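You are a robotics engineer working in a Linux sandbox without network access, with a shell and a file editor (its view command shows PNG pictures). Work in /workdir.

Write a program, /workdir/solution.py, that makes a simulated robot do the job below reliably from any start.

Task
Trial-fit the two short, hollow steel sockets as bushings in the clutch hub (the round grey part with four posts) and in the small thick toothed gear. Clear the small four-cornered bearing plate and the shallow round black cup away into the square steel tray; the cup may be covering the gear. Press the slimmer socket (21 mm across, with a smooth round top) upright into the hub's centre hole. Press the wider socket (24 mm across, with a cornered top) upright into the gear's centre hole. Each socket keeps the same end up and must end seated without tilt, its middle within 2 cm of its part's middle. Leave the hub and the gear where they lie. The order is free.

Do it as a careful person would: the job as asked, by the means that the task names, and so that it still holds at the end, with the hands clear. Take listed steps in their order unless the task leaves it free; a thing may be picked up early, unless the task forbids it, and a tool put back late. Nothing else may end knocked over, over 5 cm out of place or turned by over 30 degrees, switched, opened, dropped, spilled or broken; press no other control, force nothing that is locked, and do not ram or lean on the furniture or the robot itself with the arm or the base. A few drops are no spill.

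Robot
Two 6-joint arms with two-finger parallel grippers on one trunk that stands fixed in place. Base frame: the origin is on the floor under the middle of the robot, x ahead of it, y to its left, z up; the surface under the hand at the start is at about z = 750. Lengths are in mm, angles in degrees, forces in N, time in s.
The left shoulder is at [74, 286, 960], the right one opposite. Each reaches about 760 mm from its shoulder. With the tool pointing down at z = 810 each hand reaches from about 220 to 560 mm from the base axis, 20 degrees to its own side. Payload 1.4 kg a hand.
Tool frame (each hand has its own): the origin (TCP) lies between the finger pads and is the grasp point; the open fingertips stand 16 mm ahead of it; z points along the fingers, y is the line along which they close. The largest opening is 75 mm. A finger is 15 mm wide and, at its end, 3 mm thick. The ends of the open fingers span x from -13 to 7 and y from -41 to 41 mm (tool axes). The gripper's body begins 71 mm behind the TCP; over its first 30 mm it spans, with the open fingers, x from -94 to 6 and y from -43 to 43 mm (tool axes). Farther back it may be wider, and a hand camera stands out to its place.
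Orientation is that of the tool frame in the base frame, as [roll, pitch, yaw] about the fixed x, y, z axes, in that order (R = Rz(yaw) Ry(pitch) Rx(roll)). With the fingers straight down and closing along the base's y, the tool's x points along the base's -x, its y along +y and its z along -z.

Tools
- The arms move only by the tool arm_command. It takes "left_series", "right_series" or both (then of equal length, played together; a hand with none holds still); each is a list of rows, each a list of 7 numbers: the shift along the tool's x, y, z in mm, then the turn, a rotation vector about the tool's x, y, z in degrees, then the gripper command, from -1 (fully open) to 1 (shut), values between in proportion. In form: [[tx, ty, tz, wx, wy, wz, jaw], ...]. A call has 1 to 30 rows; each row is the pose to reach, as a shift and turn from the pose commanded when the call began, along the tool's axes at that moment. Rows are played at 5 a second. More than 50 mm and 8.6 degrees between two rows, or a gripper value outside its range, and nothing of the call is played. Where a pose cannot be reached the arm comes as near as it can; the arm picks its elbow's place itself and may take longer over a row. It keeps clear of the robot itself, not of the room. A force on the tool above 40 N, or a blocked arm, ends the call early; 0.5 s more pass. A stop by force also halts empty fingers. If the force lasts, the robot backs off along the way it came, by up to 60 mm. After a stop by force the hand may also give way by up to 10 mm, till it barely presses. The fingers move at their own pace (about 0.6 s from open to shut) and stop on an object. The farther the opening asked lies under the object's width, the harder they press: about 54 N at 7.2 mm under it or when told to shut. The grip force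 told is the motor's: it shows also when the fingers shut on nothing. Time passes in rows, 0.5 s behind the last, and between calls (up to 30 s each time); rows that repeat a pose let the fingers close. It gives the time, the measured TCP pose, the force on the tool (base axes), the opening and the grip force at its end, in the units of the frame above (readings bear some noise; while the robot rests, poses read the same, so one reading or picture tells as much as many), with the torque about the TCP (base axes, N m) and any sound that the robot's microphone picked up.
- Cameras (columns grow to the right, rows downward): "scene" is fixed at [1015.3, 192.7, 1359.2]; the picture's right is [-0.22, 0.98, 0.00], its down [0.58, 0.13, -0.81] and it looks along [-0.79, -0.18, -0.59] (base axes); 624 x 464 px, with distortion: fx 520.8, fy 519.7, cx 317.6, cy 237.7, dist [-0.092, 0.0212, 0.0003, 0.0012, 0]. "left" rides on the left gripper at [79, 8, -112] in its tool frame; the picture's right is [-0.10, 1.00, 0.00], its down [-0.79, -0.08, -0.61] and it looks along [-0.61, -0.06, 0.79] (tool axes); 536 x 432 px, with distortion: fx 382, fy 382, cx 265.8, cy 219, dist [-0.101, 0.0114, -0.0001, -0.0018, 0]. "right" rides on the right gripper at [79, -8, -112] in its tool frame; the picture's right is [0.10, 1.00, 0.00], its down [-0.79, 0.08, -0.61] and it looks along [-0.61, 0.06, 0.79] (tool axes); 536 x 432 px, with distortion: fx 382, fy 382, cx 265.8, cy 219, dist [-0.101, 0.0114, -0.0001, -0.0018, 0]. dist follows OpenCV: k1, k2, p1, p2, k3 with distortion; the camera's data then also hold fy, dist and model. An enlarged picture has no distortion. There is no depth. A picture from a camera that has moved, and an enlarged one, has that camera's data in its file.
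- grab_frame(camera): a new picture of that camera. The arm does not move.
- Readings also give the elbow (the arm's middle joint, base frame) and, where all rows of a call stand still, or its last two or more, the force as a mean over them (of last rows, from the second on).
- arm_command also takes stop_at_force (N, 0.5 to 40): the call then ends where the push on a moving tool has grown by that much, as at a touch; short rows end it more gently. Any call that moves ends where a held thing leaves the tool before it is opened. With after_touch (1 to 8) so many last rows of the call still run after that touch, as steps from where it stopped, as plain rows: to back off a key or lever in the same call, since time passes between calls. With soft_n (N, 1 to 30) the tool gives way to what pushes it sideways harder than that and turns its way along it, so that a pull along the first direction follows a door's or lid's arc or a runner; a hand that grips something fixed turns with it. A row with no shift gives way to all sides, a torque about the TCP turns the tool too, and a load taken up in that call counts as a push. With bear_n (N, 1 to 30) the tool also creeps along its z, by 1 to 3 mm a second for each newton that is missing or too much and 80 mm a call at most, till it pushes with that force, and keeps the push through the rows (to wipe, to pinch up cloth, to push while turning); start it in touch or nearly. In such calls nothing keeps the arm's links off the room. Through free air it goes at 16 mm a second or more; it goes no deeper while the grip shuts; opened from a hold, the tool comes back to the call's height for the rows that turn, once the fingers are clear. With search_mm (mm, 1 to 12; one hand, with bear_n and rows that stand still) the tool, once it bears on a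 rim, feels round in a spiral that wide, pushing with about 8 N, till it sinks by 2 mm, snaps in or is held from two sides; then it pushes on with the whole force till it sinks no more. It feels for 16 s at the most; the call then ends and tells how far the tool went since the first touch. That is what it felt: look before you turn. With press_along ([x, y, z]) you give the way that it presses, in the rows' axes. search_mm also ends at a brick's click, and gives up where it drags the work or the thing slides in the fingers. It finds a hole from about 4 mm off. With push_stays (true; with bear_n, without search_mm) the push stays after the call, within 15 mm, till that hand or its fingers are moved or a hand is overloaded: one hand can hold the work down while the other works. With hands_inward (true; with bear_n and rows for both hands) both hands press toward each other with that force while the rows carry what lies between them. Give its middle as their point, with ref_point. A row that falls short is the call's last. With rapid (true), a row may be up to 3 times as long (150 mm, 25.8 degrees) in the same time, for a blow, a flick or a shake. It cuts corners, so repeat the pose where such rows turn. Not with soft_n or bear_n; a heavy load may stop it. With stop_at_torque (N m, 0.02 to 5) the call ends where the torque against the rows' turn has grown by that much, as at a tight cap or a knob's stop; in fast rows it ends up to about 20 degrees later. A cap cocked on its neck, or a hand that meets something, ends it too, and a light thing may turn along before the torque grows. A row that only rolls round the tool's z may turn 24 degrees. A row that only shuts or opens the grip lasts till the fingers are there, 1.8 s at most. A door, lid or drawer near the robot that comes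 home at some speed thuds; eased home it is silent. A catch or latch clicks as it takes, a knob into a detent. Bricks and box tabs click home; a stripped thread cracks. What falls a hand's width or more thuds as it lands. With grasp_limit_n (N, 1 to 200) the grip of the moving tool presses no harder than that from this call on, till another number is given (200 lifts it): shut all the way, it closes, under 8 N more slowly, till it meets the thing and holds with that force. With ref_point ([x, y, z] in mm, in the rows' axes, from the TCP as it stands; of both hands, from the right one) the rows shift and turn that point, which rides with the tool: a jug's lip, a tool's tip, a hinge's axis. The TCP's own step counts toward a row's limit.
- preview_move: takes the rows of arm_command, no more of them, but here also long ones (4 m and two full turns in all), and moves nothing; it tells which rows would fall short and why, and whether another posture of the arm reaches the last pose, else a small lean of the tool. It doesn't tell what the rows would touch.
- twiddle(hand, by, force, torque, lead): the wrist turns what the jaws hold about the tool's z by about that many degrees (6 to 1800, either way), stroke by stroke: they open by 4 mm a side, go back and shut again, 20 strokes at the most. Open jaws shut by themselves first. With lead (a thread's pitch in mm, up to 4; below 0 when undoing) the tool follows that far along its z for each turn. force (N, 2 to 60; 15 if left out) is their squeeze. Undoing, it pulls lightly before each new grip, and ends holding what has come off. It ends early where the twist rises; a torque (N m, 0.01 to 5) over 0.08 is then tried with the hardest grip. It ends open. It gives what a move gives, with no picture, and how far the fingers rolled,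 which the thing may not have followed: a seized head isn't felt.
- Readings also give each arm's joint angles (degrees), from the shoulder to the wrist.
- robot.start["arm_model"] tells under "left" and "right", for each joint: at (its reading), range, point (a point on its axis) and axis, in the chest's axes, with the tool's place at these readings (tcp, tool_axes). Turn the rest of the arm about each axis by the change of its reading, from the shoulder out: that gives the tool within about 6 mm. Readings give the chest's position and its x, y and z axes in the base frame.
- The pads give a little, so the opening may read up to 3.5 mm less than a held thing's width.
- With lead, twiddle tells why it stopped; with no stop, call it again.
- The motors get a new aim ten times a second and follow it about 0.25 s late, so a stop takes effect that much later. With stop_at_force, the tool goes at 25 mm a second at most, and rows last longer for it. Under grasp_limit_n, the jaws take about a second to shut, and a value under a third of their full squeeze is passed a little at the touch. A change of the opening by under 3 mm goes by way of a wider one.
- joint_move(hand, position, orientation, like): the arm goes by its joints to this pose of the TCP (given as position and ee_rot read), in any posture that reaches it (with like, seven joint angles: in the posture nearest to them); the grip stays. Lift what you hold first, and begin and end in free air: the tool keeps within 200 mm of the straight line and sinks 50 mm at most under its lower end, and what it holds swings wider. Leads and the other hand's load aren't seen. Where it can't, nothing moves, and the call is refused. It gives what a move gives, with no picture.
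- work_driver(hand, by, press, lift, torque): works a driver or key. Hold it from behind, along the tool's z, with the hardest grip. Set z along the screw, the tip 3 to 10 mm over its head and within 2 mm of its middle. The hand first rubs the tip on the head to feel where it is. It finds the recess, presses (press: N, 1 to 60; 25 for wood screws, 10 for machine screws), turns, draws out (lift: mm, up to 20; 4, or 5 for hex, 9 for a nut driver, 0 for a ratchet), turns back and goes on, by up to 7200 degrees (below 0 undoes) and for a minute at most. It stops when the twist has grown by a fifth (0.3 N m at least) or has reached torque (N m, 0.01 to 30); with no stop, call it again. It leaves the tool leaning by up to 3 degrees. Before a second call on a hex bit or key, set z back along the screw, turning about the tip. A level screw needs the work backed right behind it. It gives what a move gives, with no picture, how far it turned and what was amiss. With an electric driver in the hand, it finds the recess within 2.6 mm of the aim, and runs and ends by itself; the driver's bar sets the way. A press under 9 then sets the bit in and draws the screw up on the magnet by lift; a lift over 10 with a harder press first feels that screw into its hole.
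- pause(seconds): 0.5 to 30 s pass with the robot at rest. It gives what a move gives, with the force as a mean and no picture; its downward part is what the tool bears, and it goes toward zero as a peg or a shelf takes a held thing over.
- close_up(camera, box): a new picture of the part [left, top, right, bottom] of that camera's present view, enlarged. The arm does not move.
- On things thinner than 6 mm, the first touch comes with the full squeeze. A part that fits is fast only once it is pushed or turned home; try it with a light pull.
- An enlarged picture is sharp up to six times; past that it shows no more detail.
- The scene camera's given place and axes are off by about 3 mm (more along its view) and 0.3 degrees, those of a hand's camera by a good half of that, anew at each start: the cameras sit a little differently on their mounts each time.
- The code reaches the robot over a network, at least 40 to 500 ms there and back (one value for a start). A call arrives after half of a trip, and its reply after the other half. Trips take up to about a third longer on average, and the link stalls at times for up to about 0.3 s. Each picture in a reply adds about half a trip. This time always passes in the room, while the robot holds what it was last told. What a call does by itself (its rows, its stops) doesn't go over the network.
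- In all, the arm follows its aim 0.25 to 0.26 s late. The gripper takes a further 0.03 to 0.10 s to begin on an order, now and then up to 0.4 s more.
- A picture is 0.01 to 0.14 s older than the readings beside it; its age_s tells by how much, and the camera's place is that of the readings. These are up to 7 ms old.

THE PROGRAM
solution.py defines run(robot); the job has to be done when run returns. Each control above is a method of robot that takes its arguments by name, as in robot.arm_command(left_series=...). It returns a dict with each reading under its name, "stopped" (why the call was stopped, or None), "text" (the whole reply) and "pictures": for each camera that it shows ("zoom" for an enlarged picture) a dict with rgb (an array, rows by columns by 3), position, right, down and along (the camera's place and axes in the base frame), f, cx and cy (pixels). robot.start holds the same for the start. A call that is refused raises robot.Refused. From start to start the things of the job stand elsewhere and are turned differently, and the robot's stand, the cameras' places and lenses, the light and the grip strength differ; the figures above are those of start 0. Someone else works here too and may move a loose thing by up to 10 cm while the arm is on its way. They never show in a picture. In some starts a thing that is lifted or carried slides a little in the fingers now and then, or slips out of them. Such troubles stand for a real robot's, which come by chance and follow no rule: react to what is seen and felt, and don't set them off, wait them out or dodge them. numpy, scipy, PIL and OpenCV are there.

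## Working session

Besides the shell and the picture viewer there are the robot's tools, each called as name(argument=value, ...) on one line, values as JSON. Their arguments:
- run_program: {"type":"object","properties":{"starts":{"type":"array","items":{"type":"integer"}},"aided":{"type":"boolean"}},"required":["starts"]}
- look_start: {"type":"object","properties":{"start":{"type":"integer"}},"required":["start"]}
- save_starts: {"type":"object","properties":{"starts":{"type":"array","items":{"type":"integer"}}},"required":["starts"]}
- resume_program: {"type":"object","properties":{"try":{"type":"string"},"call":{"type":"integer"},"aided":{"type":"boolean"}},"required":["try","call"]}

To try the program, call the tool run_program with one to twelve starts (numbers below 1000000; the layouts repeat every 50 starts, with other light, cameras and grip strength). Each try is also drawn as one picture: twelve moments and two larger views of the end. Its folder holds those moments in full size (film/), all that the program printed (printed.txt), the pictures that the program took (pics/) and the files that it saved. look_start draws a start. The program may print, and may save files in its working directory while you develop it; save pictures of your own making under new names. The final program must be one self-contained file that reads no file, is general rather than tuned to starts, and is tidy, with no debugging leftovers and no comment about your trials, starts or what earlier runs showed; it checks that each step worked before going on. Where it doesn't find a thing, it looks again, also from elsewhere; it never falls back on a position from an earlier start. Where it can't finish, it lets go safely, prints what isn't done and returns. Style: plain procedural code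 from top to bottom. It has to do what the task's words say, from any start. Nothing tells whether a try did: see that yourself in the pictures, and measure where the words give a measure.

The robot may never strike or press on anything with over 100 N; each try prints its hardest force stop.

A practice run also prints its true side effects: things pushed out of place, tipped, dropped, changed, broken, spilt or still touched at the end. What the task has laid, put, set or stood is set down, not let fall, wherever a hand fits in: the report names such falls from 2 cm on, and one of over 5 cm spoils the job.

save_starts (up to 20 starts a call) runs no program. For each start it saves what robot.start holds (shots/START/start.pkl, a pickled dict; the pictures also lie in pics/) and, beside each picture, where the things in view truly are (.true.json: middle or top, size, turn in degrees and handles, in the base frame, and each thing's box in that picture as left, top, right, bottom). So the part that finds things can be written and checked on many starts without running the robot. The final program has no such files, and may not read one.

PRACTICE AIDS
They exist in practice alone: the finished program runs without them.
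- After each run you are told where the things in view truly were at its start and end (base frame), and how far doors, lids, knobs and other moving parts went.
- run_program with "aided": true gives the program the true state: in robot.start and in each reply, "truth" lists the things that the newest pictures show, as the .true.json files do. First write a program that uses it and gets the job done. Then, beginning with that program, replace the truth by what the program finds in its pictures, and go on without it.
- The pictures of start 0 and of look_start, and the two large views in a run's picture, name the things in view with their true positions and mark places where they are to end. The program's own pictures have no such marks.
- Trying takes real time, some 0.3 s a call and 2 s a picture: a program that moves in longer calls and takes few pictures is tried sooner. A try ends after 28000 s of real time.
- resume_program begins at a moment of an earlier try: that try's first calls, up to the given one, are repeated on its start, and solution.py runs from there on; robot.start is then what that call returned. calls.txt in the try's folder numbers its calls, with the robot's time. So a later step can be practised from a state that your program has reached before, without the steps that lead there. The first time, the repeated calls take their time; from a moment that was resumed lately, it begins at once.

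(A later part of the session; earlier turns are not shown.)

```bash
cd /workdir && ls && cat build.sh && wc -l src/*.py dev/hook.py && cat src/10_vision.py
```

```text
__pycache__
build.sh
dev
kin.py
mf.py
mont.py
pics
runs
shots
show.sh
solution.py
src
src_bak1
src_bak2
start0
summ.py
summ2.py
t1.py
t2.py
t3.py
t4.py
t5.py
t6.py
t7.py
t8.py
tilts.sh
v
#!/bin/bash
cd /workdir; cat src/*.py dev/hook.py "$@" > solution.py; python -m py_compile solution.py && python -m pyflakes solution.py 2>/dev/null | head
  423 src/10_vision.py
  301 src/20_arm.py
  252 src/30_survey.py
  110 src/40_plan.py
  148 src/50_handle.py
  150 src/60_press.py
   62 src/70_run.py
   57 dev/hook.py
 1503 total
import cv2
import numpy as np
from scipy.optimize import least_squares
from scipy.spatial.transform import Rotation

TABLE = 750.0
UP = np.array([0.0, 0.0, 1.0])
HANDS = ("left", "right")
BASE = {"left": np.array([60.0, 300.0, 960.0]), "right": np.array([60.0, -300.0, 960.0])}


# ---------------------------------------------------------------- geometry

def turn(vector):
    """Rotation matrix of a rotation vector in degrees."""
    return cv2.Rodrigues(np.radians(np.asarray(vector, float)))[0]


def turn_vector(rot):
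    return Rotation.from_matrix(rot).as_rotvec(degrees=True)


def norm(vectors):
    return np.linalg.norm(vectors, axis=-1)


def unit(vectors):
    return vectors / (norm(vectors)[..., None] + 1e-9)


def bearing(vector):
    return np.degrees(np.arctan2(vector[1], vector[0]))


def yaw_of(part):
    return bearing(part["rot"][:, 0])


def wrap(angle, period):
    return (angle + period / 2) % period - period / 2


def standing(kind, foot, yaw):
    return {"kind": kind, "pos": np.asarray(foot, float), "rot": turn([0, 0, yaw])}


def nudged(thing, change):
    """A copy of a camera or part, shifted by change[:3] and turned by change[3:]."""
    return dict(thing, pos=thing["pos"] + change[:3], rot=turn(change[3:]) @ thing["rot"])


# ---------------------------------------------------------------- cameras

def view_of(picture):
    u, _, vt = np.linalg.svd(np.array([picture["right"], picture["down"], picture["along"]], float).T)
    return {"rgb": np.asarray(picture["rgb"], np.float32),
            "pos": np.array(picture["position"], float), "rot": u @ vt,
            "f": np.array([picture["f"], picture.get("fy", picture["f"])], float),
            "c": np.array([picture["cx"], picture["cy"]], float),
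            "dist": np.array(picture.get("dist", np.zeros(5)), float)}


def project(view, points):
    local = (np.asarray(points, float) - view["pos"]) @ view["rot"]
    depth = np.maximum(local[..., 2], 1.0)
    x, y = np.clip(local[..., 0] / depth, -1.5, 1.5), np.clip(local[..., 1] / depth, -1.5, 1.5)
    if view["dist"].any():
        k1, k2, p1, p2, k3 = view["dist"]
        r2 = x * x + y * y
        gain = 1 + r2 * (k1 + r2 * (k2 + r2 * k3))
        x, y = (x * gain + 2 * p1 * x * y + p2 * (r2 + 2 * x * x),
                y * gain + p1 * (r2 + 2 * y * y) + 2 * p2 * x * y)
    return np.stack([x, y], -1) * view["f"] + view["c"]


def on_level(view, pixels, z):
    """Where the rays through these pixels meet the horizontal plane at height z."""
    lens = np.array([[view["f"][0], 0, view["c"][0]], [0, view["f"][1], view["c"][1]], [0, 0, 1]])
    flat = cv2.undistortPoints(np.asarray(pixels, float).reshape(-1, 1, 2), lens, view["dist"])[:, 0]
    rays = np.c_[flat, np.ones(len(flat))] @ view["rot"].T
    return view["pos"] + rays * ((z - view["pos"][2]) / np.minimum(rays[:, 2:], -0.05))


def in_picture(view, pixels, border=3):
    size = np.array(view["rgb"].shape[1::-1])
    return ((pixels >= border) & (pixels < size - 1 - border)).all(-1)


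def sample(image, pixels):
    return cv2.remap(image, pixels.astype(np.float32), None, cv2.INTER_LINEAR, borderMode=cv2.BORDER_REPLICATE)


def blur(image, sigma):
    return cv2.GaussianBlur(image, (0, 0), sigma)


def top_view(view, image, corner, shape, cell, z):
    """The plane at height z as seen from straight above (rows along x), and where it is in view."""
    xs, ys = (corner[k] + 4 * cell * np.arange(shape[k] // 4 + 2) for k in (0, 1))
    sparse = project(view, np.dstack(np.broadcast_arrays(xs[:, None], ys, z))).astype(np.float32)
    pixels = cv2.warpAffine(sparse, 4 * np.eye(2, 3), (int(shape[1]), int(shape[0])))
    return sample(image, pixels), in_picture(view, pixels)


def stitched(tiles):
    """One large picture from overlapping enlargements of a fixed camera."""
    f = np.mean([tile["f"][0] for tile in tiles])
    size = np.array(tiles[0]["rgb"].shape[1::-1])
    low = np.min([-tile["c"] / tile["f"] for tile in tiles], 0) * f
    high = np.max([(size - tile["c"]) / tile["f"] for tile in tiles], 0) * f
    ramps = [np.minimum(np.arange(n), np.arange(n)[::-1]).clip(0, 40) for n in size]
    feather = np.outer(ramps[1], ramps[0]).astype(np.float32)[..., None]
    total = np.zeros((*(high - low).astype(int)[::-1], 4), np.float32)
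    for tile in tiles:
        scale = f / tile["f"]
        corner = -tile["c"] * scale - low
        (left, top), (width, height) = corner.astype(int), (size * scale).astype(int)
        window = total[top:top + height, left:left + width]
        window += cv2.warpAffine(np.dstack([tile["rgb"] * feather, feather]),
                                 np.c_[np.diag(scale), corner - (left, top)], window.shape[1::-1])
    return dict(tiles[0], rgb=total[..., :3] / (total[..., 3:] + 1e-6), f=np.array([f, f]), c=-low)


def cropped(view, point, radius):
    """The part of a large picture that lies round this point."""
    size, half = np.array(view["rgb"].shape[1::-1]), radius * view["f"][0] / norm(point - view["pos"])
    low = np.clip(project(view, point) - half, 0, size - 16).astype(int)
    high = np.clip(project(view, point) + half, low + 16, size).astype(int)
    return dict(view, rgb=view["rgb"][low[1]:high[1], low[0]:high[0]], c=view["c"] - low)


# ---------------------------------------------------------------- locating a camera by the bench's grain

MAP_CORNER = np.array([-50.0, -850.0])
MAP_CELL = 0.75
MAP_SHAPE = np.array([1400, 2260])
GRAIN_SEARCHES = ((24, 3), (45, 8, 3), (80, 8, 3))


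def grain(view, corner, shape):
    """The fine mottling of the bench top, freed of shading."""
    grey, seen = top_view(view, blur(view["rgb"].mean(2), 0.6), corner, shape, MAP_CELL, TABLE)
    weight = seen.astype(np.float32)
    fine, coarse = (blur(np.log(grey + 12) * weight, s) / (blur(weight, s) + 1e-6) for s in (1.2, 5.3))
    return np.tanh((fine - coarse) / 0.05) * weight


def peak_offset(before, peak, after):
    return 0.5 * (after - before) / np.maximum(2 * peak - before - after, 1e-6)


def grain_matches(view, chart, search, stride):
    """Pixels of the view, and the places on the chart that show the same patch of bench."""
    half = 18
    middle = on_level(view, [[view["c"][0], 100]], TABLE)[0, :2]
    span = min(1.2 * (view["pos"][2] - TABLE) + 80, 280)
    low, high = (np.clip((middle + s - MAP_CORNER) / MAP_CELL, search, MAP_SHAPE - search).astype(int)
                 for s in (-span, span))
    found = []
    if (high - low).min() > 2 * half:
        seen = grain(view, MAP_CORNER + low * MAP_CELL, high - low)
        for i in range(half, seen.shape[0] - half, stride):
            for j in range(half, seen.shape[1] - half, stride):
                patch = seen[i - half:i + half + 1, j - half:j + half + 1]
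                if np.count_nonzero(patch) < 0.99 * patch.size:
                    continue
                row, col, wide = low[0] + i, low[1] + j, half + search
                fit = cv2.matchTemplate(chart[row - wide:row + wide + 1, col - wide:col + wide + 1], patch,
                                        cv2.TM_CCOEFF_NORMED)
                _, best, _, (q, p) = cv2.minMaxLoc(fit)
                if best > 0.5 and 0 < min(p, q) and max(p, q) < 2 * search:
                    found.append([row, col, row - search + p + peak_offset(*fit[p - 1:p + 2, q]),
                                  col - search + q + peak_offset(*fit[p, q - 1:q + 2])])
    places = MAP_CORNER + np.reshape(found, (-1, 2, 2)) * MAP_CELL
    places = np.concatenate([places, np.full((len(places), 2, 1), TABLE)], -1)
    return places[:, 0], places[:, 1]


def located(view, chart, searches):
    """The view with its camera where the bench's grain shows it to be, or None."""
    change = np.zeros(6)
    for search in searches:
        guess = nudged(view, change)
        expected, places = grain_matches(guess, chart, search, 26 if search > 10 else 16)
        if len(places) < 12:
            return None
        if search > 10:
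            keep = cv2.findHomography(expected[:, :2], places[:, :2], cv2.RANSAC, 2.0)[1].ravel() > 0
            expected, places = expected[keep], places[keep]
        pixels = project(guess, expected)

        def misfit(x):
            return np.r_[(project(nudged(view, x), places) - pixels).ravel(), x / 50]

        change = least_squares(misfit, change, loss="soft_l1", f_scale=0.5).x
        change = least_squares(misfit, change, loss="cauchy", f_scale=0.25).x
    agreeing = (norm(misfit(change)[:-6].reshape(-1, 2)) < 0.8).sum()
    return dict(nudged(view, change), agreeing=agreeing) if agreeing >= 30 and norm(change[3:]) < 14 else None


# ---------------------------------------------------------------- the parts' edges

def ring(radius, z, middle=(0, 0)):
    """Rows of [point, tangent] along a level circle."""
    a = np.linspace(0, 2 * np.pi, int(np.clip(6 * radius, 24, 150)), endpoint=False)
    return np.c_[middle[0] + radius * np.cos(a), middle[1] + radius * np.sin(a), 0 * a + z, -np.sin(a), np.cos(a), 0 * a]


def line(start, end, count):
    return np.c_[np.linspace(start, end, count), np.tile(unit(np.subtract(end, start).astype(float)), (count, 1))]


def spun(edges, rot):
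    return np.c_[edges[:, :3] @ rot.T, edges[:, 3:] @ rot.T]


def all_round(edges, times):
    return np.vstack([spun(edges, turn([0, 0, 360 * k / times])) for k in range(times)])


SOCKETS = ("wide", "slim")
SOCKET_RADIUS, SOCKET_HEIGHT, SOCKET_FLOOR = 9.2, 28.0, 12.5
SOCKET_FOOT = np.vstack([ring(9.2, 0.7), ring(9.2, 9.5), all_round(line([6.2, 0.6, 0.1], [0.6, 6.2, 0.1], 10), 4)])
FLATS = {"slim": 18.0, "wide": 21.0}
EDGES = {
    "hub": np.vstack([ring(12.6, 18), ring(37.2, 21), ring(51.3, 5.5), ring(55.6, 5.5)]),
    "posts": np.vstack([ring(12.5, 18), ring(37.2, 20.8),
                        all_round(np.vstack([ring(r, 31.8, middle=(25.6, 0)) for r in (3.1, 4.9)]), 4)]),
    "cup": np.vstack([ring(27.9, 13.5), ring(24.5, 13.5), ring(11, 7.5), ring(6, 7.5)]),
    "gear": np.vstack([ring(26.2, 14.5), ring(21.7, 13.9), ring(12.9, 13.9), ring(8.7, 13.9)]),
    "plate": np.vstack([ring(9.6, 11), ring(13.4, 11), ring(15.6, 11),
                        all_round(np.vstack([line([26.2, -17, 5], [26.2, 17, 5], 30),
                                             ring(5.9, 5, middle=(17.5, 17.5)),
                                             ring(3.3, 5, middle=(17.5, 17.5))]), 4)]),
    "tray": all_round(line([84, -68, 39], [84, 68, 39], 70), 4),
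    "stool": ring(55, 167),
    "slim": np.vstack([SOCKET_FOOT, ring(9.25, 26.8),
                       all_round(np.vstack([line([-3.4, 7.05, 28], [3.4, 7.05, 28], 10),
                                            line([8.1, 0, 16], [8.1, 0, 26], 5)]), 6)]),
    "wide": np.vstack([SOCKET_FOOT,
                       all_round(np.vstack([line([-2.8, 8.55, 28], [2.8, 8.55, 28], 7),
                                            line([9.15, -0.7, SOCKET_FLOOR], [9.15, 0.7, SOCKET_FLOOR], 3),
                                            line([-3.55, 8.5, 13], [-3.55, 8.5, 26], 9),
                                            line([3.55, 8.5, 13], [3.55, 8.5, 26], 9)]), 6)]),
}
YAWS = {"plate": range(0, 90, 4), "tray": range(0, 90, 2), "posts": range(0, 90, 3),
        "slim": range(0, 60, 6), "wide": range(0, 60, 6)}


def middle_of(socket):
    return socket["pos"] + SOCKET_HEIGHT / 2 * socket["rot"][:, 2]


def tilt_of(socket):
    return np.degrees(np.arccos(np.clip(socket["rot"][2, 2], -1, 1)))


def posed(kind, middle, yaw, tilt, roll):
    rot = turn([0, 0, yaw]) @ turn([0, tilt, 0]) @ turn([0, 0, roll])
    return {"kind": kind, "pos": middle - SOCKET_HEIGHT / 2 * rot[:, 2], "rot": rot}


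def postures(kind, spot):
    """The ways in which a socket can rest on this spot: upright, on its side and on its head."""
    high, low = spot + SOCKET_HEIGHT / 2 * UP, spot + FLATS[kind] / 2 * UP
    return [[posed(kind, high, yaw, 0, 0) for yaw in YAWS[kind]],
            [posed(kind, low, yaw, 90, roll) for yaw in range(0, 360, 8) for roll in (30, 90, 150)],
            [posed(kind, high, yaw, 180, 0) for yaw in range(0, 180, 6)]]


def socket_edges(socket, eye):
    """The edges of a socket that show from that direction: those it does not hide itself, and its flanks.

    On its side it also shows streaks of light along its length."""
    kind = socket["kind"]
    edges, slant = EDGES[kind], max(norm(eye[:2]), 1e-3)
    points, way = edges[:, :3], eye / slant
    z, ahead = points[:, 2], points[:, :2] @ way[:2]
    within = np.sqrt((ahead ** 2 + SOCKET_RADIUS ** 2 - norm(points[:, :2]) ** 2).clip(0)) - ahead
    out = points + within[:, None] * way
    shown = (within < 0.2 + (z == SOCKET_HEIGHT) * (kind == "wide")) & (ahead > 1.5)
    shown |= (z >= SOCKET_FLOOR) & (out[:, 2] > SOCKET_HEIGHT + (kind == "slim") * (z < 26.5)) & (eye[2] > 0.12)
    shown |= (z < 1) & (eye[2] < -0.12)
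    if kind == "wide":
        shown |= (abs(wrap(bearing(out.T), 60)) < 5) & (np.minimum(z, out[:, 2]) > SOCKET_FLOOR)
    shown &= (0.618 * np.arange(len(edges)) % 1) ** 2 < 1 - (edges[:, 3:] @ eye) ** 2
    flank = line([SOCKET_RADIUS, 0, 2], [SOCKET_RADIUS, 0, 25], int(2 + 24 * slant))
    sides = (-90, 90) + (-45, -15, 15, 45) * bool(abs(tilt_of(socket) - 90) < 45)
    return np.vstack([edges[shown]] + [spun(flank, turn([0, 0, bearing(eye) + side])) for side in sides])


def outline(view, part):
    """Points and tangents of those edges of the part that the camera can see."""
    if part["kind"] in SOCKETS:
        edges = socket_edges(part, unit(view["pos"] - middle_of(part)) @ part["rot"])
        edges = edges[edges[:, 2] > part.get("sunk", 0)]
    else:
        edges = part["edges"] if "edges" in part else EDGES[part["kind"]]
    return part["pos"] + edges[:, :3] @ part["rot"].T, edges[:, 3:] @ part["rot"].T


def edge_field(rgb, sigma):
    """Edge directions as doubled-angle vectors, and their squared strength, over all three colours."""
    field = np.zeros(rgb.shape, np.float32)
    for colour in range(3):
        logs = blur(np.log(rgb[..., colour] + 12), sigma)
        gx, gy = (cv2.Scharr(logs, -1, k, 1 - k, scale=1 / 32 / np.sqrt(3)) for k in (1, 0))
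        field += cv2.merge([gx * gx - gy * gy, 2 * gx * gy, gx * gx + gy * gy])
    return field


def candidates(view, kind, low, high, count, foot=TABLE):
    """The places between the corners low and high where the picture's edges best match the part's."""
    cell = 1.5 if kind in ("tray", "stool") else 0.7
    edges = EDGES[kind]
    half = int(norm(edges[:, :2]).max() / cell) + 3
    corner = np.asarray(low[:2]) - half * cell
    shape = ((np.asarray(high[:2]) - low[:2]) / cell).astype(int) + 2 * half + 1
    pixels_per_cell = cell * view["f"][0] / norm(view["pos"] - np.r_[corner + shape * cell / 2, foot])
    image = blur(view["rgb"], 0.4 * pixels_per_cell)
    fields = {}
    for z in np.unique(edges[:, 2]):
        rgb, seen = top_view(view, image, corner, shape, cell, foot + z)
        field = edge_field(rgb, 0.5)
        fields[z] = [blur(field[..., k] * seen / (field[..., 2] + 0.04 ** 2), 0.7) for k in (0, 1)]
    best, best_yaw = np.full(shape, -1, np.float32), np.zeros(shape, np.float32)
    for yaw in YAWS.get(kind, [0.0]):
        spin = turn([0, 0, yaw]).T
        cells = np.round(edges[:, :3] @ spin / cell).astype(int) + half
        tx, ty, _ = (edges[:, 3:6] @ spin).T
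        match = 0
        for z, field in fields.items():
            for layer, weight in zip(field, (tx * tx - ty * ty, -2 * tx * ty)):
                kernel = np.zeros((2 * half + 1, 2 * half + 1), np.float32)
                np.add.at(kernel, (cells[:, 0], cells[:, 1]), weight * (edges[:, 2] == z) / len(edges))
                match = match + cv2.filter2D(layer, -1, kernel)
        best_yaw[match > best] = yaw
        best = np.maximum(best, match)
    best, best_yaw = best[half:-half, half:-half].copy(), best_yaw[half:-half, half:-half]
    found = []
    for _ in range(count):
        _, match, _, (j, i) = cv2.minMaxLoc(best)
        if match > 0.1:
            found.append(dict(standing(kind, [low[0] + i * cell, low[1] + j * cell, foot], best_yaw[i, j]), match=match))
        cv2.circle(best, (j, i), max(3, half // 5), -1, -1)
    return found


def overlaid(view, sockets, reach):
    """Each of these guesses at a socket, shifted on its level to where its outline best meets the picture's edges."""
    cell, half, middle = 0.6, 32, middle_of(sockets[0])
    step, span = cell * view["f"][0] / norm(middle - view["pos"]), int(reach / cell)
    view = cropped(view, middle, reach + 24)
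    centre = project(view, middle)
    pixels = centre + step * (np.dstack(np.indices([2 * (half + span) + 1] * 2)[::-1]) - half - span)
    field = edge_field(sample(blur(view["rgb"], 0.4 * step), pixels), 0.5)
    field = blur(field[..., :2] * in_picture(view, pixels)[..., None] / (field[..., 2:] + 0.03 ** 2), 0.7)
    windows = np.lib.stride_tricks.sliding_window_view(field, [2 * span + 1] * 2, (0, 1))
    found = []
    for socket in sockets:
        points, tangents = outline(view, socket)
        pixels = project(view, points)
        tx, ty = unit(project(view, points + 0.1 * tangents) - pixels).T
        columns, rows = (np.round((pixels - centre) / step).astype(int).clip(-half, half) + half).T
        match = np.tensordot(np.float32([ty * ty - tx * tx, -2 * tx * ty]).T, windows[rows, columns], 2)
        _, best, _, place = cv2.minMaxLoc(match / len(points))
        shift = on_level(view, centre + step * np.subtract(place, span), middle[2])[0] - middle
        found.append(dict(socket, pos=socket["pos"] + shift, score=best))
    return found


def edge_profiles(view, part, offsets):
    """For each visible model point: its pixel, its normal, and the edge strength across it."""
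    if "field" not in view:
        view["field"] = edge_field(view["rgb"], 0.9)
    points, tangents = outline(view, part)
    pixels = project(view, points)
    normals = unit(project(view, points + 0.1 * tangents) - pixels) @ [[0, 1], [-1, 0]]
    keep = in_picture(view, pixels)
    if "hidden" in view:
        keep &= sample(view["hidden"], pixels[None])[0] == 0
    field = sample(view["field"], pixels[:, None] + normals[:, None] * offsets[:, None])
    nx, ny = normals.T[..., None]
    across = field[..., 0] * (nx * nx - ny * ny) + field[..., 1] * 2 * nx * ny
    return points[keep], pixels[keep], normals[keep], across[keep], field[keep, :, 2], keep.mean()


def fitted(views, part, freedom=None):
    """The part moved onto the pictures' edges, with a score from 0 to 1 for how well they agree.

    freedom tells how far each of the six coordinates may be expected to change."""
    if freedom is None:
        freedom = [5, 5, 0, 0, 0, 5 * (part["kind"] in YAWS)]
    x = np.zeros(6)
    for reach in (1.6, 1.0, 0.6):
        now = nudged(part, x * freedom)
        terms = []
        for view in views:
            scale = view["f"][0] / norm(part["pos"] - view["pos"])
            offsets = np.linspace(-1, 1, 17) * max(reach * scale, 2.0)
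            points, pixels, normals, across, power, _ = edge_profiles(view, now, offsets)
            strength = across / np.sqrt(power + 1e-6)
            rows, k = np.arange(len(points)), strength[:, 1:-1].argmax(1) + 1
            peak = strength[rows, k].clip(0)
            fine = peak_offset(strength[rows, k - 1], peak, strength[rows, k + 1]).clip(-1, 1)
            targets = pixels + normals * (offsets[k] + fine * (offsets[1] - offsets[0]))[:, None]
            terms.append((view, (points - now["pos"]) @ now["rot"], targets,
                          normals * (peak / (peak + 0.02) / scale)[:, None]))

        def misfit(x):
            moved = nudged(part, x * freedom)
            return np.concatenate([0.3 * x] + [
                ((project(view, moved["pos"] + local @ moved["rot"].T) - targets) * weights).sum(1)
                for view, local, targets, weights in terms])

        x = least_squares(misfit, x, loss="soft_l1", f_scale=0.1).x
    part = nudged(part, x * freedom)
    scores = []
    for view in views:
        scale = view["f"][0] / norm(part["pos"] - view["pos"])
        _, _, _, across, power, shown = edge_profiles(view, part, np.linspace(-1, 1, 5) * max(0.3 * scale, 0.7))
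        scores.append((across / (power + 0.02 ** 2)).max(1).mean() if shown > 0.3 else 0.0)
    return dict(part, score=float(np.mean(scores)))
```

```bash
cd /workdir && cat src/20_arm.py src/30_survey.py
```

```text
# ---------------------------------------------------------------- the arms' geometry

DOWN = np.diag([-1.0, 1.0, -1.0])
WRIST = np.array([-44.0, 0.0, -166.4])
SHOULDER_OUT, UPPER_ARM, FOREARM, WRIST_LINK = 20.0, 264.0, 252.3, 73.7
JOINT_LOW = np.array([-120.0, -30, 16, -65, -75, -110])
JOINT_HIGH = np.array([120.0, 110, 150, 98, 75, 110])
JOINT_SLACK = np.array([0.14, 0.6, 0.22, 0.17, 0.17, 0.2])
JOINT_STIFFNESS = np.array([24.4, 24.4, 24.4, 3.05, 3.05, 3.05])
MOST_STRAIN, MOST_BEND = 7.3, 18.0
NO_FORCE = np.zeros(3)
FULL_GAP = 75.0
TIP = 16.0


def attitude(heading, lean):
    """Tool axes with the fingers closing level, leaning outward along the heading."""
    return turn([0, 0, heading]) @ turn([0, -lean, 0]) @ DOWN


def joints_of(hand, pose):
    """Swing, shoulder, elbow (0 when stretched), wrist pitch, wrist yaw and roll for a tool pose."""
    wrist = pose["pos"] + pose["rot"] @ WRIST - BASE[hand]
    swing = bearing(wrist)
    pitch, yaw, roll = Rotation.from_matrix(turn([0, 0, -swing]) @ pose["rot"] @ DOWN).as_euler("YXZ")
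    out = norm(wrist[:2]) - SHOULDER_OUT + WRIST_LINK * np.sin(pitch)
    up = wrist[2] + WRIST_LINK * np.cos(pitch)
    elbow = np.arccos(np.clip((out ** 2 + up ** 2 - UPPER_ARM ** 2 - FOREARM ** 2) / (2 * UPPER_ARM * FOREARM), -1, 1))
    shoulder = np.arctan2(out, up) - np.arctan2(FOREARM * np.sin(elbow), UPPER_ARM + FOREARM * np.cos(elbow))
    return np.r_[swing, np.degrees([shoulder, elbow, np.pi + pitch - shoulder - elbow, yaw, roll])]


def pose_of(hand, joints):
    shoulder, forearm, link = np.radians(np.cumsum(joints[1:4]))
    wrist = sum(length * np.array([np.sin(a), 0, np.cos(a)])
                for length, a in ((UPPER_ARM, shoulder), (FOREARM, forearm), (WRIST_LINK, link)))
    swing = turn([0, 0, joints[0]])
    rot = swing @ turn([0, np.degrees(link) - 180, 0]) @ turn([joints[4], 0, 0]) @ turn([0, 0, joints[5]]) @ DOWN
    return {"pos": BASE[hand] + swing @ (wrist + [SHOULDER_OUT, 0, 0]) - rot @ WRIST, "rot": rot}


def folded(swing):
    return np.array([swing, 9.0, 74.0, 94.0, 0.0, 0.0])


def shifted(pose, shift):
    return dict(pose, pos=pose["pos"] + shift)


def placed(frame, points):
    return frame["pos"] + points @ frame["rot"].T


def compose(frame, local):
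    return dict(local, pos=frame["pos"] + frame["rot"] @ local["pos"], rot=frame["rot"] @ local["rot"])


def relative(frame, pose):
    return dict(pose, pos=(pose["pos"] - frame["pos"]) @ frame["rot"], rot=frame["rot"].T @ pose["rot"])


def finger_sections(gap, side):
    """Corners of cross-sections of one finger in the tool frame, from its tip to its root."""
    return np.array([[[x, side * (gap / 2 + y), z] for x in (back, 7) for y in (0, thick)]
                     for z, back, thick in ((TIP, -8, 3), (-14, -32, 8), (-45, -56, 19), (-68, -92, 26))], float)


def finger_edges(gap):
    edges = []
    for side in (-1, 1):
        for start, end, count in (([4.2, 0, 14.5], [-4.8, 0, 14.5], 20), ([-9.8, 0, 11.5], [-30.8, 0.1, -15.5], 25),
                                  ([6.2, 3.15, 12.5], [6.2, 7, -11.5], 25), ([6.2, 0.8, 14.8], [6.2, 2.2, 14.8], 10)):
            edges.append(line(*(np.add([start, end], [0, gap / 2, 0]) * [1, side, 1]), count))
    return np.vstack(edges)


def gripper_points(gap):
    """Points on the fingers, and points on the gripper's body, camera and wrist, in the tool frame."""
    fingers = []
    for side in (-1, 1):
        sections = finger_sections(gap, side)
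        edges = np.vstack([np.linspace(a, b, 6) for a, b in zip(sections, sections[1:])])
        fingers.append(np.linspace(edges[:, :2], edges[:, 2:], 4).reshape(-1, 3))
    body = [[x, y, z] for x in np.linspace(-94, 7, 6) for y in np.linspace(-62, 62, 7) for z in (-71, -100)]
    camera = [[86 + x, y, -121 + z] for x, z in ((-17, 0), (17, 0), (0, 17), (9, 9)) for y in (-20, 0, 20)]
    rod = [[x, y, -116] for x in (10, 30, 50) for y in (-12, 12)]
    wrist = [ring(38, z, middle=WRIST[:2])[::15, :3] for z in (-130, -165, -200)]
    return np.vstack(fingers), np.vstack([body, camera, rod, *wrist])


# ---------------------------------------------------------------- knowing where a hand is

def read_pose(job, hand):
    reading = job["reading"]
    return {"pos": np.array(reading[hand + "_position"], float),
            "rot": Rotation.from_euler("xyz", reading[hand + "_ee_rot"], degrees=True).as_matrix()}


def gap_of(job, hand):
    return job["reading"][hand + "_finger_gap"]


def corrected(job, hand, pose):
    """The true pose that goes with a pose as the motors read it."""
    return {"pos": pose["pos"] + job[hand]["shift"], "rot": pose["rot"] @ job[hand]["twist"]}


def true_pose(job, hand):
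    return corrected(job, hand, read_pose(job, hand))


def joints_for(job, hand, pose):
    """The joint readings at which the tool truly has this pose."""
    return joints_of(hand, {"pos": pose["pos"] - job[hand]["shift"], "rot": pose["rot"] @ job[hand]["twist"].T})


def enlarged(job, view, box):
    """A new picture of this part of the view, with the camera where the view has it."""
    reply = job["robot"].close_up(camera=view["camera"], box=[int(round(v)) for v in box])
    return compose(view, relative(view["as_read"], view_of(reply["pictures"]["zoom"])))


def close_up(job, view, point, radius):
    size = np.array(view["rgb"].shape[1::-1], float)
    half = np.clip(radius * view["f"][0] / norm(point - view["pos"]) / size[1], 1 / 12, 1 / 2) * size
    middle = np.clip(project(view, point), half, size - half)
    return enlarged(job, view, np.r_[middle - half, middle + half])


def grab(job, camera):
    view = view_of(job["robot"].grab_frame(camera=camera)["pictures"][camera])
    return dict(view, camera=camera, as_read={"pos": view["pos"], "rot": view["rot"]})


def hull(name):
    return np.vstack([ring(radius, z)[::3, :3] for radius, top in SOLIDS[name] for z in (0, top)])


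def masked(job, hand, view, with_load=True):
    """The view with a mask over the gripper and what it holds."""
    solids = [np.array([[x, y, z] for x in (-94, 7) for y in (-70, 70) for z in (-62, -90)], float)]
    for side in (-1, 1):
        sections = finger_sections(gap_of(job, hand) - 1, side)
        solids += [np.vstack(pair) for pair in zip(sections, sections[1:])]
    if with_load and "held" in job[hand]:
        solids.append(placed(job[hand]["held"], hull(job[hand]["held"]["kind"])))
    hidden = np.zeros(view["rgb"].shape[:2], np.uint8)
    for solid in solids:
        pixels = project(view, placed(true_pose(job, hand), solid))
        cv2.fillConvexPoly(hidden, cv2.convexHull(pixels.astype(np.int32)), 255)
    return dict(view, hidden=hidden)


def measure_mount(job, hand):
    """Find from the fingertips in its picture how the hand's camera sits on the gripper."""
    tool = read_pose(job, hand)
    zoom = close_up(job, grab(job, hand), tool["pos"], 42)
    fingers = dict(tool, kind="fingers", edges=finger_edges(gap_of(job, hand)))
    slide = [3, 3, 3, 0, 0, 0]
    fingers = max((fitted([zoom], shifted(fingers, zoom["rot"] @ [a, b, 0]), slide)
                   for a in (-2.5, 0, 2.5) for b in (-2.5, 0, 2.5)), key=lambda f: f["score"])
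    fingers = fitted([zoom], fitted([zoom], fingers, slide), slide)
    if fingers["score"] > job[hand].get("mount", {"score": -1})["score"]:
        job[hand]["mount"] = relative(zoom, dict(tool, score=fingers["score"],
                                                 pos=(fingers if fingers["score"] > 0.6 else tool)["pos"]))


def look(job, hand):
    """A picture from the hand's camera; where the bench's grain is recognised, it corrects the hand's pose."""
    arm = job[hand]
    camera_on_tool = relative(arm["mount"], dict(grab(job, hand), pos=np.zeros(3), rot=np.eye(3)))
    guess = compose(true_pose(job, hand), camera_on_tool)
    view = next(filter(None, (located(guess, job["chart"], searches) for searches in GRAIN_SEARCHES)), None)
    if view:
        tool, read = compose(view, arm["mount"]), read_pose(job, hand)
        arm["shift"], arm["twist"] = tool["pos"] - read["pos"], read["rot"].T @ tool["rot"]
    return masked(job, hand, dict(view or guess, sure=bool(view)))


# ---------------------------------------------------------------- moving

def play(job, hand, rows, touching=False):
    """Send rows of six numbers with the hand's present grip. Tells whether they ran to their end.

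    A stop is an error, unless the move was meant to touch and the fingers have kept their hold."""
    jaw, gap = float(np.clip(1 - 2 * job[hand]["gap"] / FULL_GAP, -1, 1)), gap_of(job, hand)
    job["reading"] = job["robot"].arm_command(**{hand + "_series": [[float(v) for v in row] + [jaw] for row in rows]})
    stopped = job["reading"]["stopped"]
    if stopped:
        job[hand].update(lead=np.zeros(6), strain=np.zeros(6), force=NO_FORCE)
        if not touching or abs(gap_of(job, hand) - gap) > 3:
            raise RuntimeError(f"the {hand} arm was stopped: {stopped}")
    return not stopped


def set_gap(job, hand, gap):
    job[hand]["gap"] = gap
    play(job, hand, np.zeros((3, 6)))


def strain(job, hand, joints, force):
    """How far each joint's command has to lie beyond the joint for the held part's foot to give this force.

    The soft arm counts as blocked when its command runs too far ahead, which caps the force."""
    if not force.any():
        return np.zeros(6)
    point = job[hand]["held"]["pos"] if "held" in job[hand] else TIP * UP
    true = joints_of(hand, corrected(job, hand, pose_of(hand, joints)))
    places = np.array([placed(pose_of(hand, true + change), point) for change in np.vstack([np.eye(6), -np.eye(6)])])
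    beyond = (places[:6] - places[6:]) / 2 @ force / JOINT_STIFFNESS
    return beyond / max(1, abs(beyond).max() / MOST_STRAIN, abs(beyond[1:4].sum()) / MOST_BEND)


def follow(job, hand, path, push=None, ramp=None):
    """Go through joint positions. Each joint's command leads by what its friction holds back.

    In a move that is meant to touch, the force grows to push within the first ramp rows."""
    arm = job[hand]
    shares = (np.arange(1, len(path) + 1) / (ramp or len(path))).clip(0, 1)
    forces = arm["force"] + np.outer(shares, (NO_FORCE if push is None else push) - arm["force"])
    for done in range(0, len(path), 30):
        begin = last = joints_of(hand, read_pose(job, hand))
        lead = arm["lead"]
        start = pose_of(hand, last + lead + arm["strain"])
        rows = []
        for joints, force in zip(path[done:done + 30], forces[done:]):
            lead = np.clip(lead + 5 * (joints - last), -JOINT_SLACK, JOINT_SLACK)
            beyond = strain(job, hand, joints, force)
            step = relative(start, pose_of(hand, joints + lead + beyond))
            rows.append(np.r_[step["pos"], turn_vector(step["rot"])])
            last = joints
        if not play(job, hand, rows, push is not None):
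            return
        end = joints_of(hand, read_pose(job, hand))
        arm.update(lead=last + lead - end, strain=beyond, force=force)
        if push is None:
            dragged = (end - begin) * np.sign(lead) > 0.2
            arm["lead"] = np.where(dragged, 0.9 * np.sign(lead) * JOINT_SLACK, arm["lead"].clip(-JOINT_SLACK, JOINT_SLACK))


def straight(job, hand, goal, step=8.0, push=None, then=()):
    """Move the tool along a straight line to a true pose, easing in, and then through further poses."""
    start = true_pose(job, hand)
    change = np.r_[goal["pos"] - start["pos"], turn_vector(goal["rot"] @ start["rot"].T)]
    loading = strain(job, hand, joints_for(job, hand, goal), NO_FORCE if push is None else push) - job[hand]["strain"]
    count = int(max(norm(change[:3]) / step, norm(change[3:]) / 4) + norm(loading) / 2)
    speeds = np.r_[np.ones(count + 1), 0.62, 0.45, 0.3, 0.12]
    poses = [nudged(start, change * share) for share in speeds.cumsum() / speeds.sum()]
    follow(job, hand, [joints_for(job, hand, pose) for pose in [*poses, *then]], push, len(poses))


def joint_path(hand, stations):
    """Joint positions through the stations, spaced to suit one row each."""
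    path = []
    for a, b in zip(stations, stations[1:]):
        poses = [pose_of(hand, joints) for joints in np.linspace(a, b, 9)]
        steps = [relative(p, q) for p, q in zip(poses, poses[1:])]
        count = int(8 * max(max(norm(s["pos"]) / 24, norm(turn_vector(s["rot"])) / 5) for s in steps)) + 2
        path += list(np.linspace(a, b, count)[1:])
    return path


def arrived(job, hand, goal, within):
    miss = relative(goal, true_pose(job, hand))
    return norm((goal["rot"] @ miss["pos"]) * [1, 1, 0.7]) < within and norm(turn_vector(miss["rot"])) < 1.5 * within


def settle(job, hand, goal, within):
    """Bring the tool to a true pose, checking by the hand's camera. Gives the last view."""
    for _ in range(5):
        for _ in range(3):
            straight(job, hand, goal)
            if arrived(job, hand, goal, within):
                break
        view = look(job, hand)
        if arrived(job, hand, goal, within):
            break
    return view


def swing_to(job, hand, swing):
    """Fold the arm, high above everything, and swing it round."""
    joints = joints_of(hand, read_pose(job, hand))
    if abs(joints - folded(swing)).max() > 4:
        follow(job, hand, joint_path(hand, [joints, folded(joints[0]), folded(swing)]))


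def reach_out(job, hand, pose):
    follow(job, hand, joint_path(hand, [joints_of(hand, read_pose(job, hand)), joints_for(job, hand, pose)]))


def park(job, hand):
    """Lift the empty hand straight up, then swing it out of the way."""
    for _ in range(5):
        pose = true_pose(job, hand)
        if pose["pos"][2] < TABLE + 75:
            straight(job, hand, shifted(pose, (TABLE + 90 - pose["pos"][2]) * UP))
    job[hand]["gap"] = FULL_GAP
    swing_to(job, hand, 75 * np.sign(BASE[hand][1]))


# ---------------------------------------------------------------- finding the parts

HOST = {"wide": "gear", "slim": "hub"}
MOUTH = {"wide": 14.9, "slim": 18.3}
SEAT_DEPTH = 14.2
TRAY_FLOOR = 4.0
SOLIDS = {"hub": [(56, 6), (39, 21), (29, 32)], "gear": [(29, 15)], "cup": [(28, 15)], "plate": [(34, 5), (16, 12)],
          "slim": [(11, 28)], "wide": [(12, 28)], "stool": [(112, 167)]}
WORK_LOW, WORK_HIGH = np.array([120, -620]), np.array([820, 560])


def score(part):
    return part["score"]


def first(entry):
    return entry[0]


def best_fit(view, guesses):
    fits = [dict(fitted([view], guess), sight=guess["pos"] - view["pos"]) for guess in guesses]
    return max(fits, key=score, default={"score": 0})


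def resting_fit(view, name, spot):
    """The socket as it best fits the view when resting near this spot."""
    guesses = [guess for group in postures(name, spot) for guess in sorted(overlaid(view, group, 12), key=score)[-3:]]
    return best_fit(view, guesses)


def at_level(part, z):
    """The part moved along the line of sight on which it was found, till its foot is at height z."""
    return shifted(part, part["sight"] * (z - part["pos"][2]) / part["sight"][2])


def in_tray(job, name):
    parts = job["parts"]
    return name in parts and "tray" in parts and abs(relative(parts["tray"], parts[name])["pos"][:2]).max() < 70


def mouth_of(job, name):
    return job["parts"][HOST[name]]["pos"] + MOUTH[name] * UP


def depth_of(job, name):
    """How deep a socket stands in its part's hole."""
    if not {name, HOST[name]} <= set(job["parts"]):
        return -np.inf
    off = mouth_of(job, name) - job["parts"][name]["pos"]
    return off[2] if norm(off[:2]) < 5 else -np.inf


def mosaic(job, view, across):
    size = np.array(view["rgb"].shape[1::-1])
    tile = size / (across - 0.5)
    corners = np.linspace(0, size - tile, across)
    return stitched([enlarged(job, view, [x, y, x + tile[0], y + tile[1]]) for x in corners[:, 0] for y in corners[:, 1]])


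def find(large, name, foot, expected, apart=None):
    """The best fit of a part in the view: where it is expected, else anywhere. apart is a place that is taken."""
    areas = [(expected[name]["pos"] - 10, expected[name]["pos"] + 10, 1, 0.1)] if name in expected else []
    best = {"score": 0}
    for low, high, count, bonus in areas + [(WORK_LOW, WORK_HIGH, 6, 0)]:
        for guess in candidates(large, name, low, high, count, foot) if score(best) < 0.8 else []:
            if apart is None or norm((guess["pos"] - apart)[:2]) > 25:
                fit = best_fit(cropped(large, guess["pos"], 1.3 * norm(EDGES[name][:, :3]).max() + 10), [guess])
                best = max(best, dict(fit, score=score(fit) + bonus), key=score)
    log('  search', name, best.get('pos'), round(score(best), 2))
    return best


def uncovered(view, parts, corner, shape, cell, z):
    """Where a top view of the plane at height z shows none of these parts."""
    free = np.ones(shape, np.float32)
    for name, part in parts.items():
        if name == "tray":
            points = np.array([[x, y, top] for x in (-87, 87) for y in (-87, 87) for top in (0, 40)])
        else:
            points = hull(name) * [1.06, 1.06, 1]
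        cells = (on_level(view, project(view, placed(part, points)), z)[:, :2] - corner) / cell
        cv2.fillConvexPoly(free, cv2.convexHull(cells[:, ::-1].astype(np.int32)), 0)
    return free


def small_things(view, parts):
    """Places where something of a socket's size stands out, each with a doubt that it stands alone on the bench."""
    cell, z = 0.7, TABLE + 22
    shape = ((WORK_HIGH - WORK_LOW) / cell).astype(int)
    grid = np.float32(WORK_LOW) + cell * np.dstack(np.indices(shape, np.float32))
    rgb, seen = top_view(view, view["rgb"], WORK_LOW, shape, cell, z)
    free = seen * uncovered(view, parts, WORK_LOW, shape, cell, z)
    fine, coarse = (edge_field(rgb, sigma)[..., 2] + 1e-9 for sigma in (0.6, 1.5))
    looks = np.dstack([np.log(coarse) / 2, 5 * np.log((rgb[..., 0] + 1) / (rgb[..., 2] + 1))])
    distance = np.where(free > 0, norm(grid - parts["hub"]["pos"][:2]), np.inf)
    bench = distance < distance.min() + 75
    usual = np.percentile(looks[bench], 60, 0)
    strong = free * fine / (fine + 12 * np.median(fine[bench]))
    radii = cell * norm(np.dstack(np.mgrid[-45:46, -45:46]))
    disc, band = (area / np.float32(area.sum()) for area in (abs(radii - 9) < 3, abs(radii - 25) < 6))
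    clutter = (cv2.filter2D(strong, -1, band) + 0.02) / (cv2.filter2D(free, -1, band) + 0.02)
    reach = np.min([norm(grid - base[:2]) for base in BASE.values()], 0)
    contrast = (cv2.filter2D(strong, -1, disc) - 1.3 * clutter - (reach > 680)).astype(np.float32)
    found = []
    for _ in range(30):
        j, i = cv2.minMaxLoc(contrast)[3]
        cv2.circle(contrast, (j, i), 30, -2, -1)
        around = np.vstack([ring(radius, TABLE, grid[i, j])[:, :3] for radius in (20, 26, 32)])
        cells = (on_level(view, project(view, around), z)[:, :2] - WORK_LOW) / cell
        unlike = usual - np.percentile(sample(looks, cells[None, :, ::-1])[0], 60, 0)
        doubt = (unlike - [0.15, 0.4]).clip(0, 0.3).sum() + 3 * max(clutter[i, j] - 0.17, 0)
        found.append((np.r_[grid[i, j], TABLE], doubt + max(reach[i, j] - 560, 0) / 300))
    return found


def trust(job, name, place):
    """What looks from close by have said for or against this socket being at this place."""
    value = 0.0
    for spot, kind in job["notes"]:
        if norm((spot - place)[:2]) < 8:
            value = 0.3 if kind == name else min(value, 0) - 0.3
    return value


def socket_options(job, view, place, doubt):
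    """Each socket as fitted at this place, with a rank for how likely it is to be there."""
    fits = [best_fit(view, candidates(view, name, place - 10, place + 10, 3)) for name in SOCKETS]
    return [(score(fit) - doubt + trust(job, fit["kind"], fit["pos"]), fit) for fit in fits if score(fit) > 0]


def search_sockets(job, view, large, expected):
    """Choose the likeliest places for the two sockets. One that is not seen on the bench is sought in its hole."""
    parts = job["parts"]
    things = [(max(map(first, socket_options(job, cropped(large, place, 55), place, doubt)), default=0), place, doubt)
              for place, doubt in small_things(large, parts)]
    options = [option for _, place, doubt in sorted(things, key=first)[-4:]
               for option in socket_options(job, close_up(job, view, place + 14 * UP, 25), place, doubt)]
    for name in SOCKETS:
        if HOST[name] in parts:
            mouth = mouth_of(job, name)
            options.append((0.42 + trust(job, name, mouth), standing(name, mouth - SEAT_DEPTH / 2 * UP, 0)))
            if "sunk" in expected.get(name, ()) and norm((expected[name]["pos"] - mouth)[:2]) < 4:
                options.append((1.2, expected[name]))
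    log('  options', [(round(r, 2), s['kind'], s['pos'][:2].round()) for r, s in options])
    pairs = [(a + b, (one, other)) for a, one in options for b, other in options
             if (one["kind"], other["kind"]) == SOCKETS and min(a, b) > 0.2 and norm(one["pos"] - other["pos"]) > 15]
    singles = [(rank, (socket,)) for rank, socket in options if rank > 0.2]
    for socket in max(pairs + singles + [(0, ())], key=first)[1]:
        parts.setdefault(socket["kind"], socket)


def search(job, view, large, expected):
    """Add to the known parts those that this view shows."""
    parts = job["parts"]
    for name in ["tray", "hub", "cup", "gear", "plate"] + ["stool"] * (view["camera"] == "scene"):
        if name not in parts:
            apart = parts["cup"]["pos"] if name == "gear" and "cup" in parts else None
            part = find(large, name, TABLE + 8 * (name == "cup"), expected, apart)
            if score(part) > 0.68:
                parts[name] = part
    for name in ("cup", "plate"):
        if name in parts:
            covering = name == "cup" and "gear" not in parts
            parts[name] = at_level(parts[name], TABLE + (TRAY_FLOOR if in_tray(job, name) else MOUTH["wide"] * covering))
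    if "hub" in parts:
        search_sockets(job, view, large, expected)


def chart_of(view, parts):
    """The bench's grain as the scene camera sees it, without the things that stand on it."""
    return grain(view, MAP_CORNER, MAP_SHAPE) * uncovered(view, parts, MAP_CORNER, MAP_SHAPE, MAP_CELL, TABLE)


def missing(job):
    hidden = ["gear"] * ("cup" in job["parts"] and not in_tray(job, "cup"))
    return [name for name in ("tray", "hub", "gear", "cup", "plate", *SOCKETS) if name not in [*job["parts"], *hidden]]


def survey(job):
    """Find all parts anew: with the scene camera, and what that does not show, with the hands' cameras."""
    expected, job["parts"] = job["parts"], {}
    job["scene"] = grab(job, "scene")
    large = mosaic(job, job["scene"], 4)
    search(job, job["scene"], large, expected)
    job["chart"] = chart_of(large, job["parts"])
    for hand, swing in (("left", -25), ("right", 25), ("left", 10), ("right", -15), ("left", -50), ("right", 50)):
        if missing(job):
            swing_to(job, hand, swing)
            view = look(job, hand)
            search(job, view, mosaic(job, view, 3), expected)
            park(job, hand)


def sight_in_hole(job, hand, view, name):
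    """Find from close by how deep a socket stands in its part's hole."""
    job["parts"].pop(name)
    sighted(job, hand, view, HOST[name])
    mouth = mouth_of(job, name)
    zoom = masked(job, hand, close_up(job, view, mouth + 12 * UP, 30))
    guesses = [dict(standing(name, mouth - depth * UP, yaw), sunk=SEAT_DEPTH + 1)
               for depth in np.linspace(0, SEAT_DEPTH, 11) for yaw in range(0, 60, 12)]
    found = max((fitted([zoom], guess, [0.1, 0.1, 3, 0, 0, 5]) for guess in guesses), key=score)
    log('  INHOLE', found['pos'] - mouth, round(score(found), 2), rel(name))
    job["notes"].append((mouth, name if score(found) > 0.58 else None))
    if score(found) <= 0.58:
        raise RuntimeError(f"the {name} socket does not stand in the {HOST[name]}")
    job["parts"][name] = found
    return found


def sighted(job, hand, view, name, anew=False):
    """Find a part again from close by. anew also questions the cup's height, and which socket it is."""
    if name in SOCKETS and depth_of(job, name) > -3:
        return sight_in_hole(job, hand, view, name)
    part, kind = job["parts"][name], "posts" if name == "hub" else name
    radius, top = SOLIDS[name][0][0], SOLIDS[name][-1][1]
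    zoom = masked(job, hand, close_up(job, view, part["pos"] + top / 2 * UP, min(radius + 16, 48)))
    guesses = [dict(part, kind=kind)]
    if anew and name == "cup":
        guesses += [at_level(part, z) for z in (TABLE, TABLE + MOUTH["wide"])]
    if anew and name in SOCKETS:
        guesses = [dict(part, kind=other) for other in SOCKETS]
    for guess in list(guesses):
        guesses += candidates(zoom, guess["kind"], guess["pos"] - 10, guess["pos"] + 10, 3, guess["pos"][2])
    found = best_fit(zoom, guesses)
    log('  sighted', name, found['kind'], found['pos'], found['pos'] - part['pos'], round(score(found), 2), 'yaw', round(bearing(found['rot'][:, 0]), 1))
    if name in SOCKETS:
        job["notes"].append((part["pos"], found["kind"] if score(found) > 0.55 else None))
    if score(found) <= (0.55 if name in SOCKETS else 0.5) or found["kind"] != kind:
        raise RuntimeError(f"the {name} is not where it was thought to be")
    job["parts"][name] = found
    return found


def sight_load(job, hand, view):
    """Find how far the held socket has slid along its axis between the fingers, or swung round in them."""
    held = job[hand]["held"]
    socket = compose(true_pose(job, hand), held)
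    zoom = close_up(job, view, placed(socket, SOCKET_HEIGHT / 2 * UP), 26)
    zoom = relative(socket, masked(job, hand, zoom, with_load=False))
    slid = max((fitted([zoom], dict(held, pos=z * UP, rot=np.eye(3)), [0.05, 0.05, 3, 0, 0, 3])
                for z in range(-9, 5)), key=score)
    swings = [turn([0, pitch, 0]) for pitch in range(-18, 37, 6)]
    swung = max((fitted([zoom], dict(held, pos=18 * UP + rot @ ((z - 18) * UP), rot=rot), [2, 0.05, 3, 0, 8, 3])
                 for rot in swings for z in range(-8, 5, 2)), key=score)
    log('  load', slid['pos'], round(score(slid), 2), swung['pos'], turn_vector(swung['rot']), round(score(swung), 2))
    askew = score(swung) > score(slid) + 0.1
    job[hand]["held"] = compose(held, swung if askew else dict(slid, rot=np.eye(3)))
    if askew and norm(turn_vector(swung["rot"])) > 5 or max(score(slid), score(swung)) < 0.55:
        raise RuntimeError("the socket sits askew in the fingers")
```

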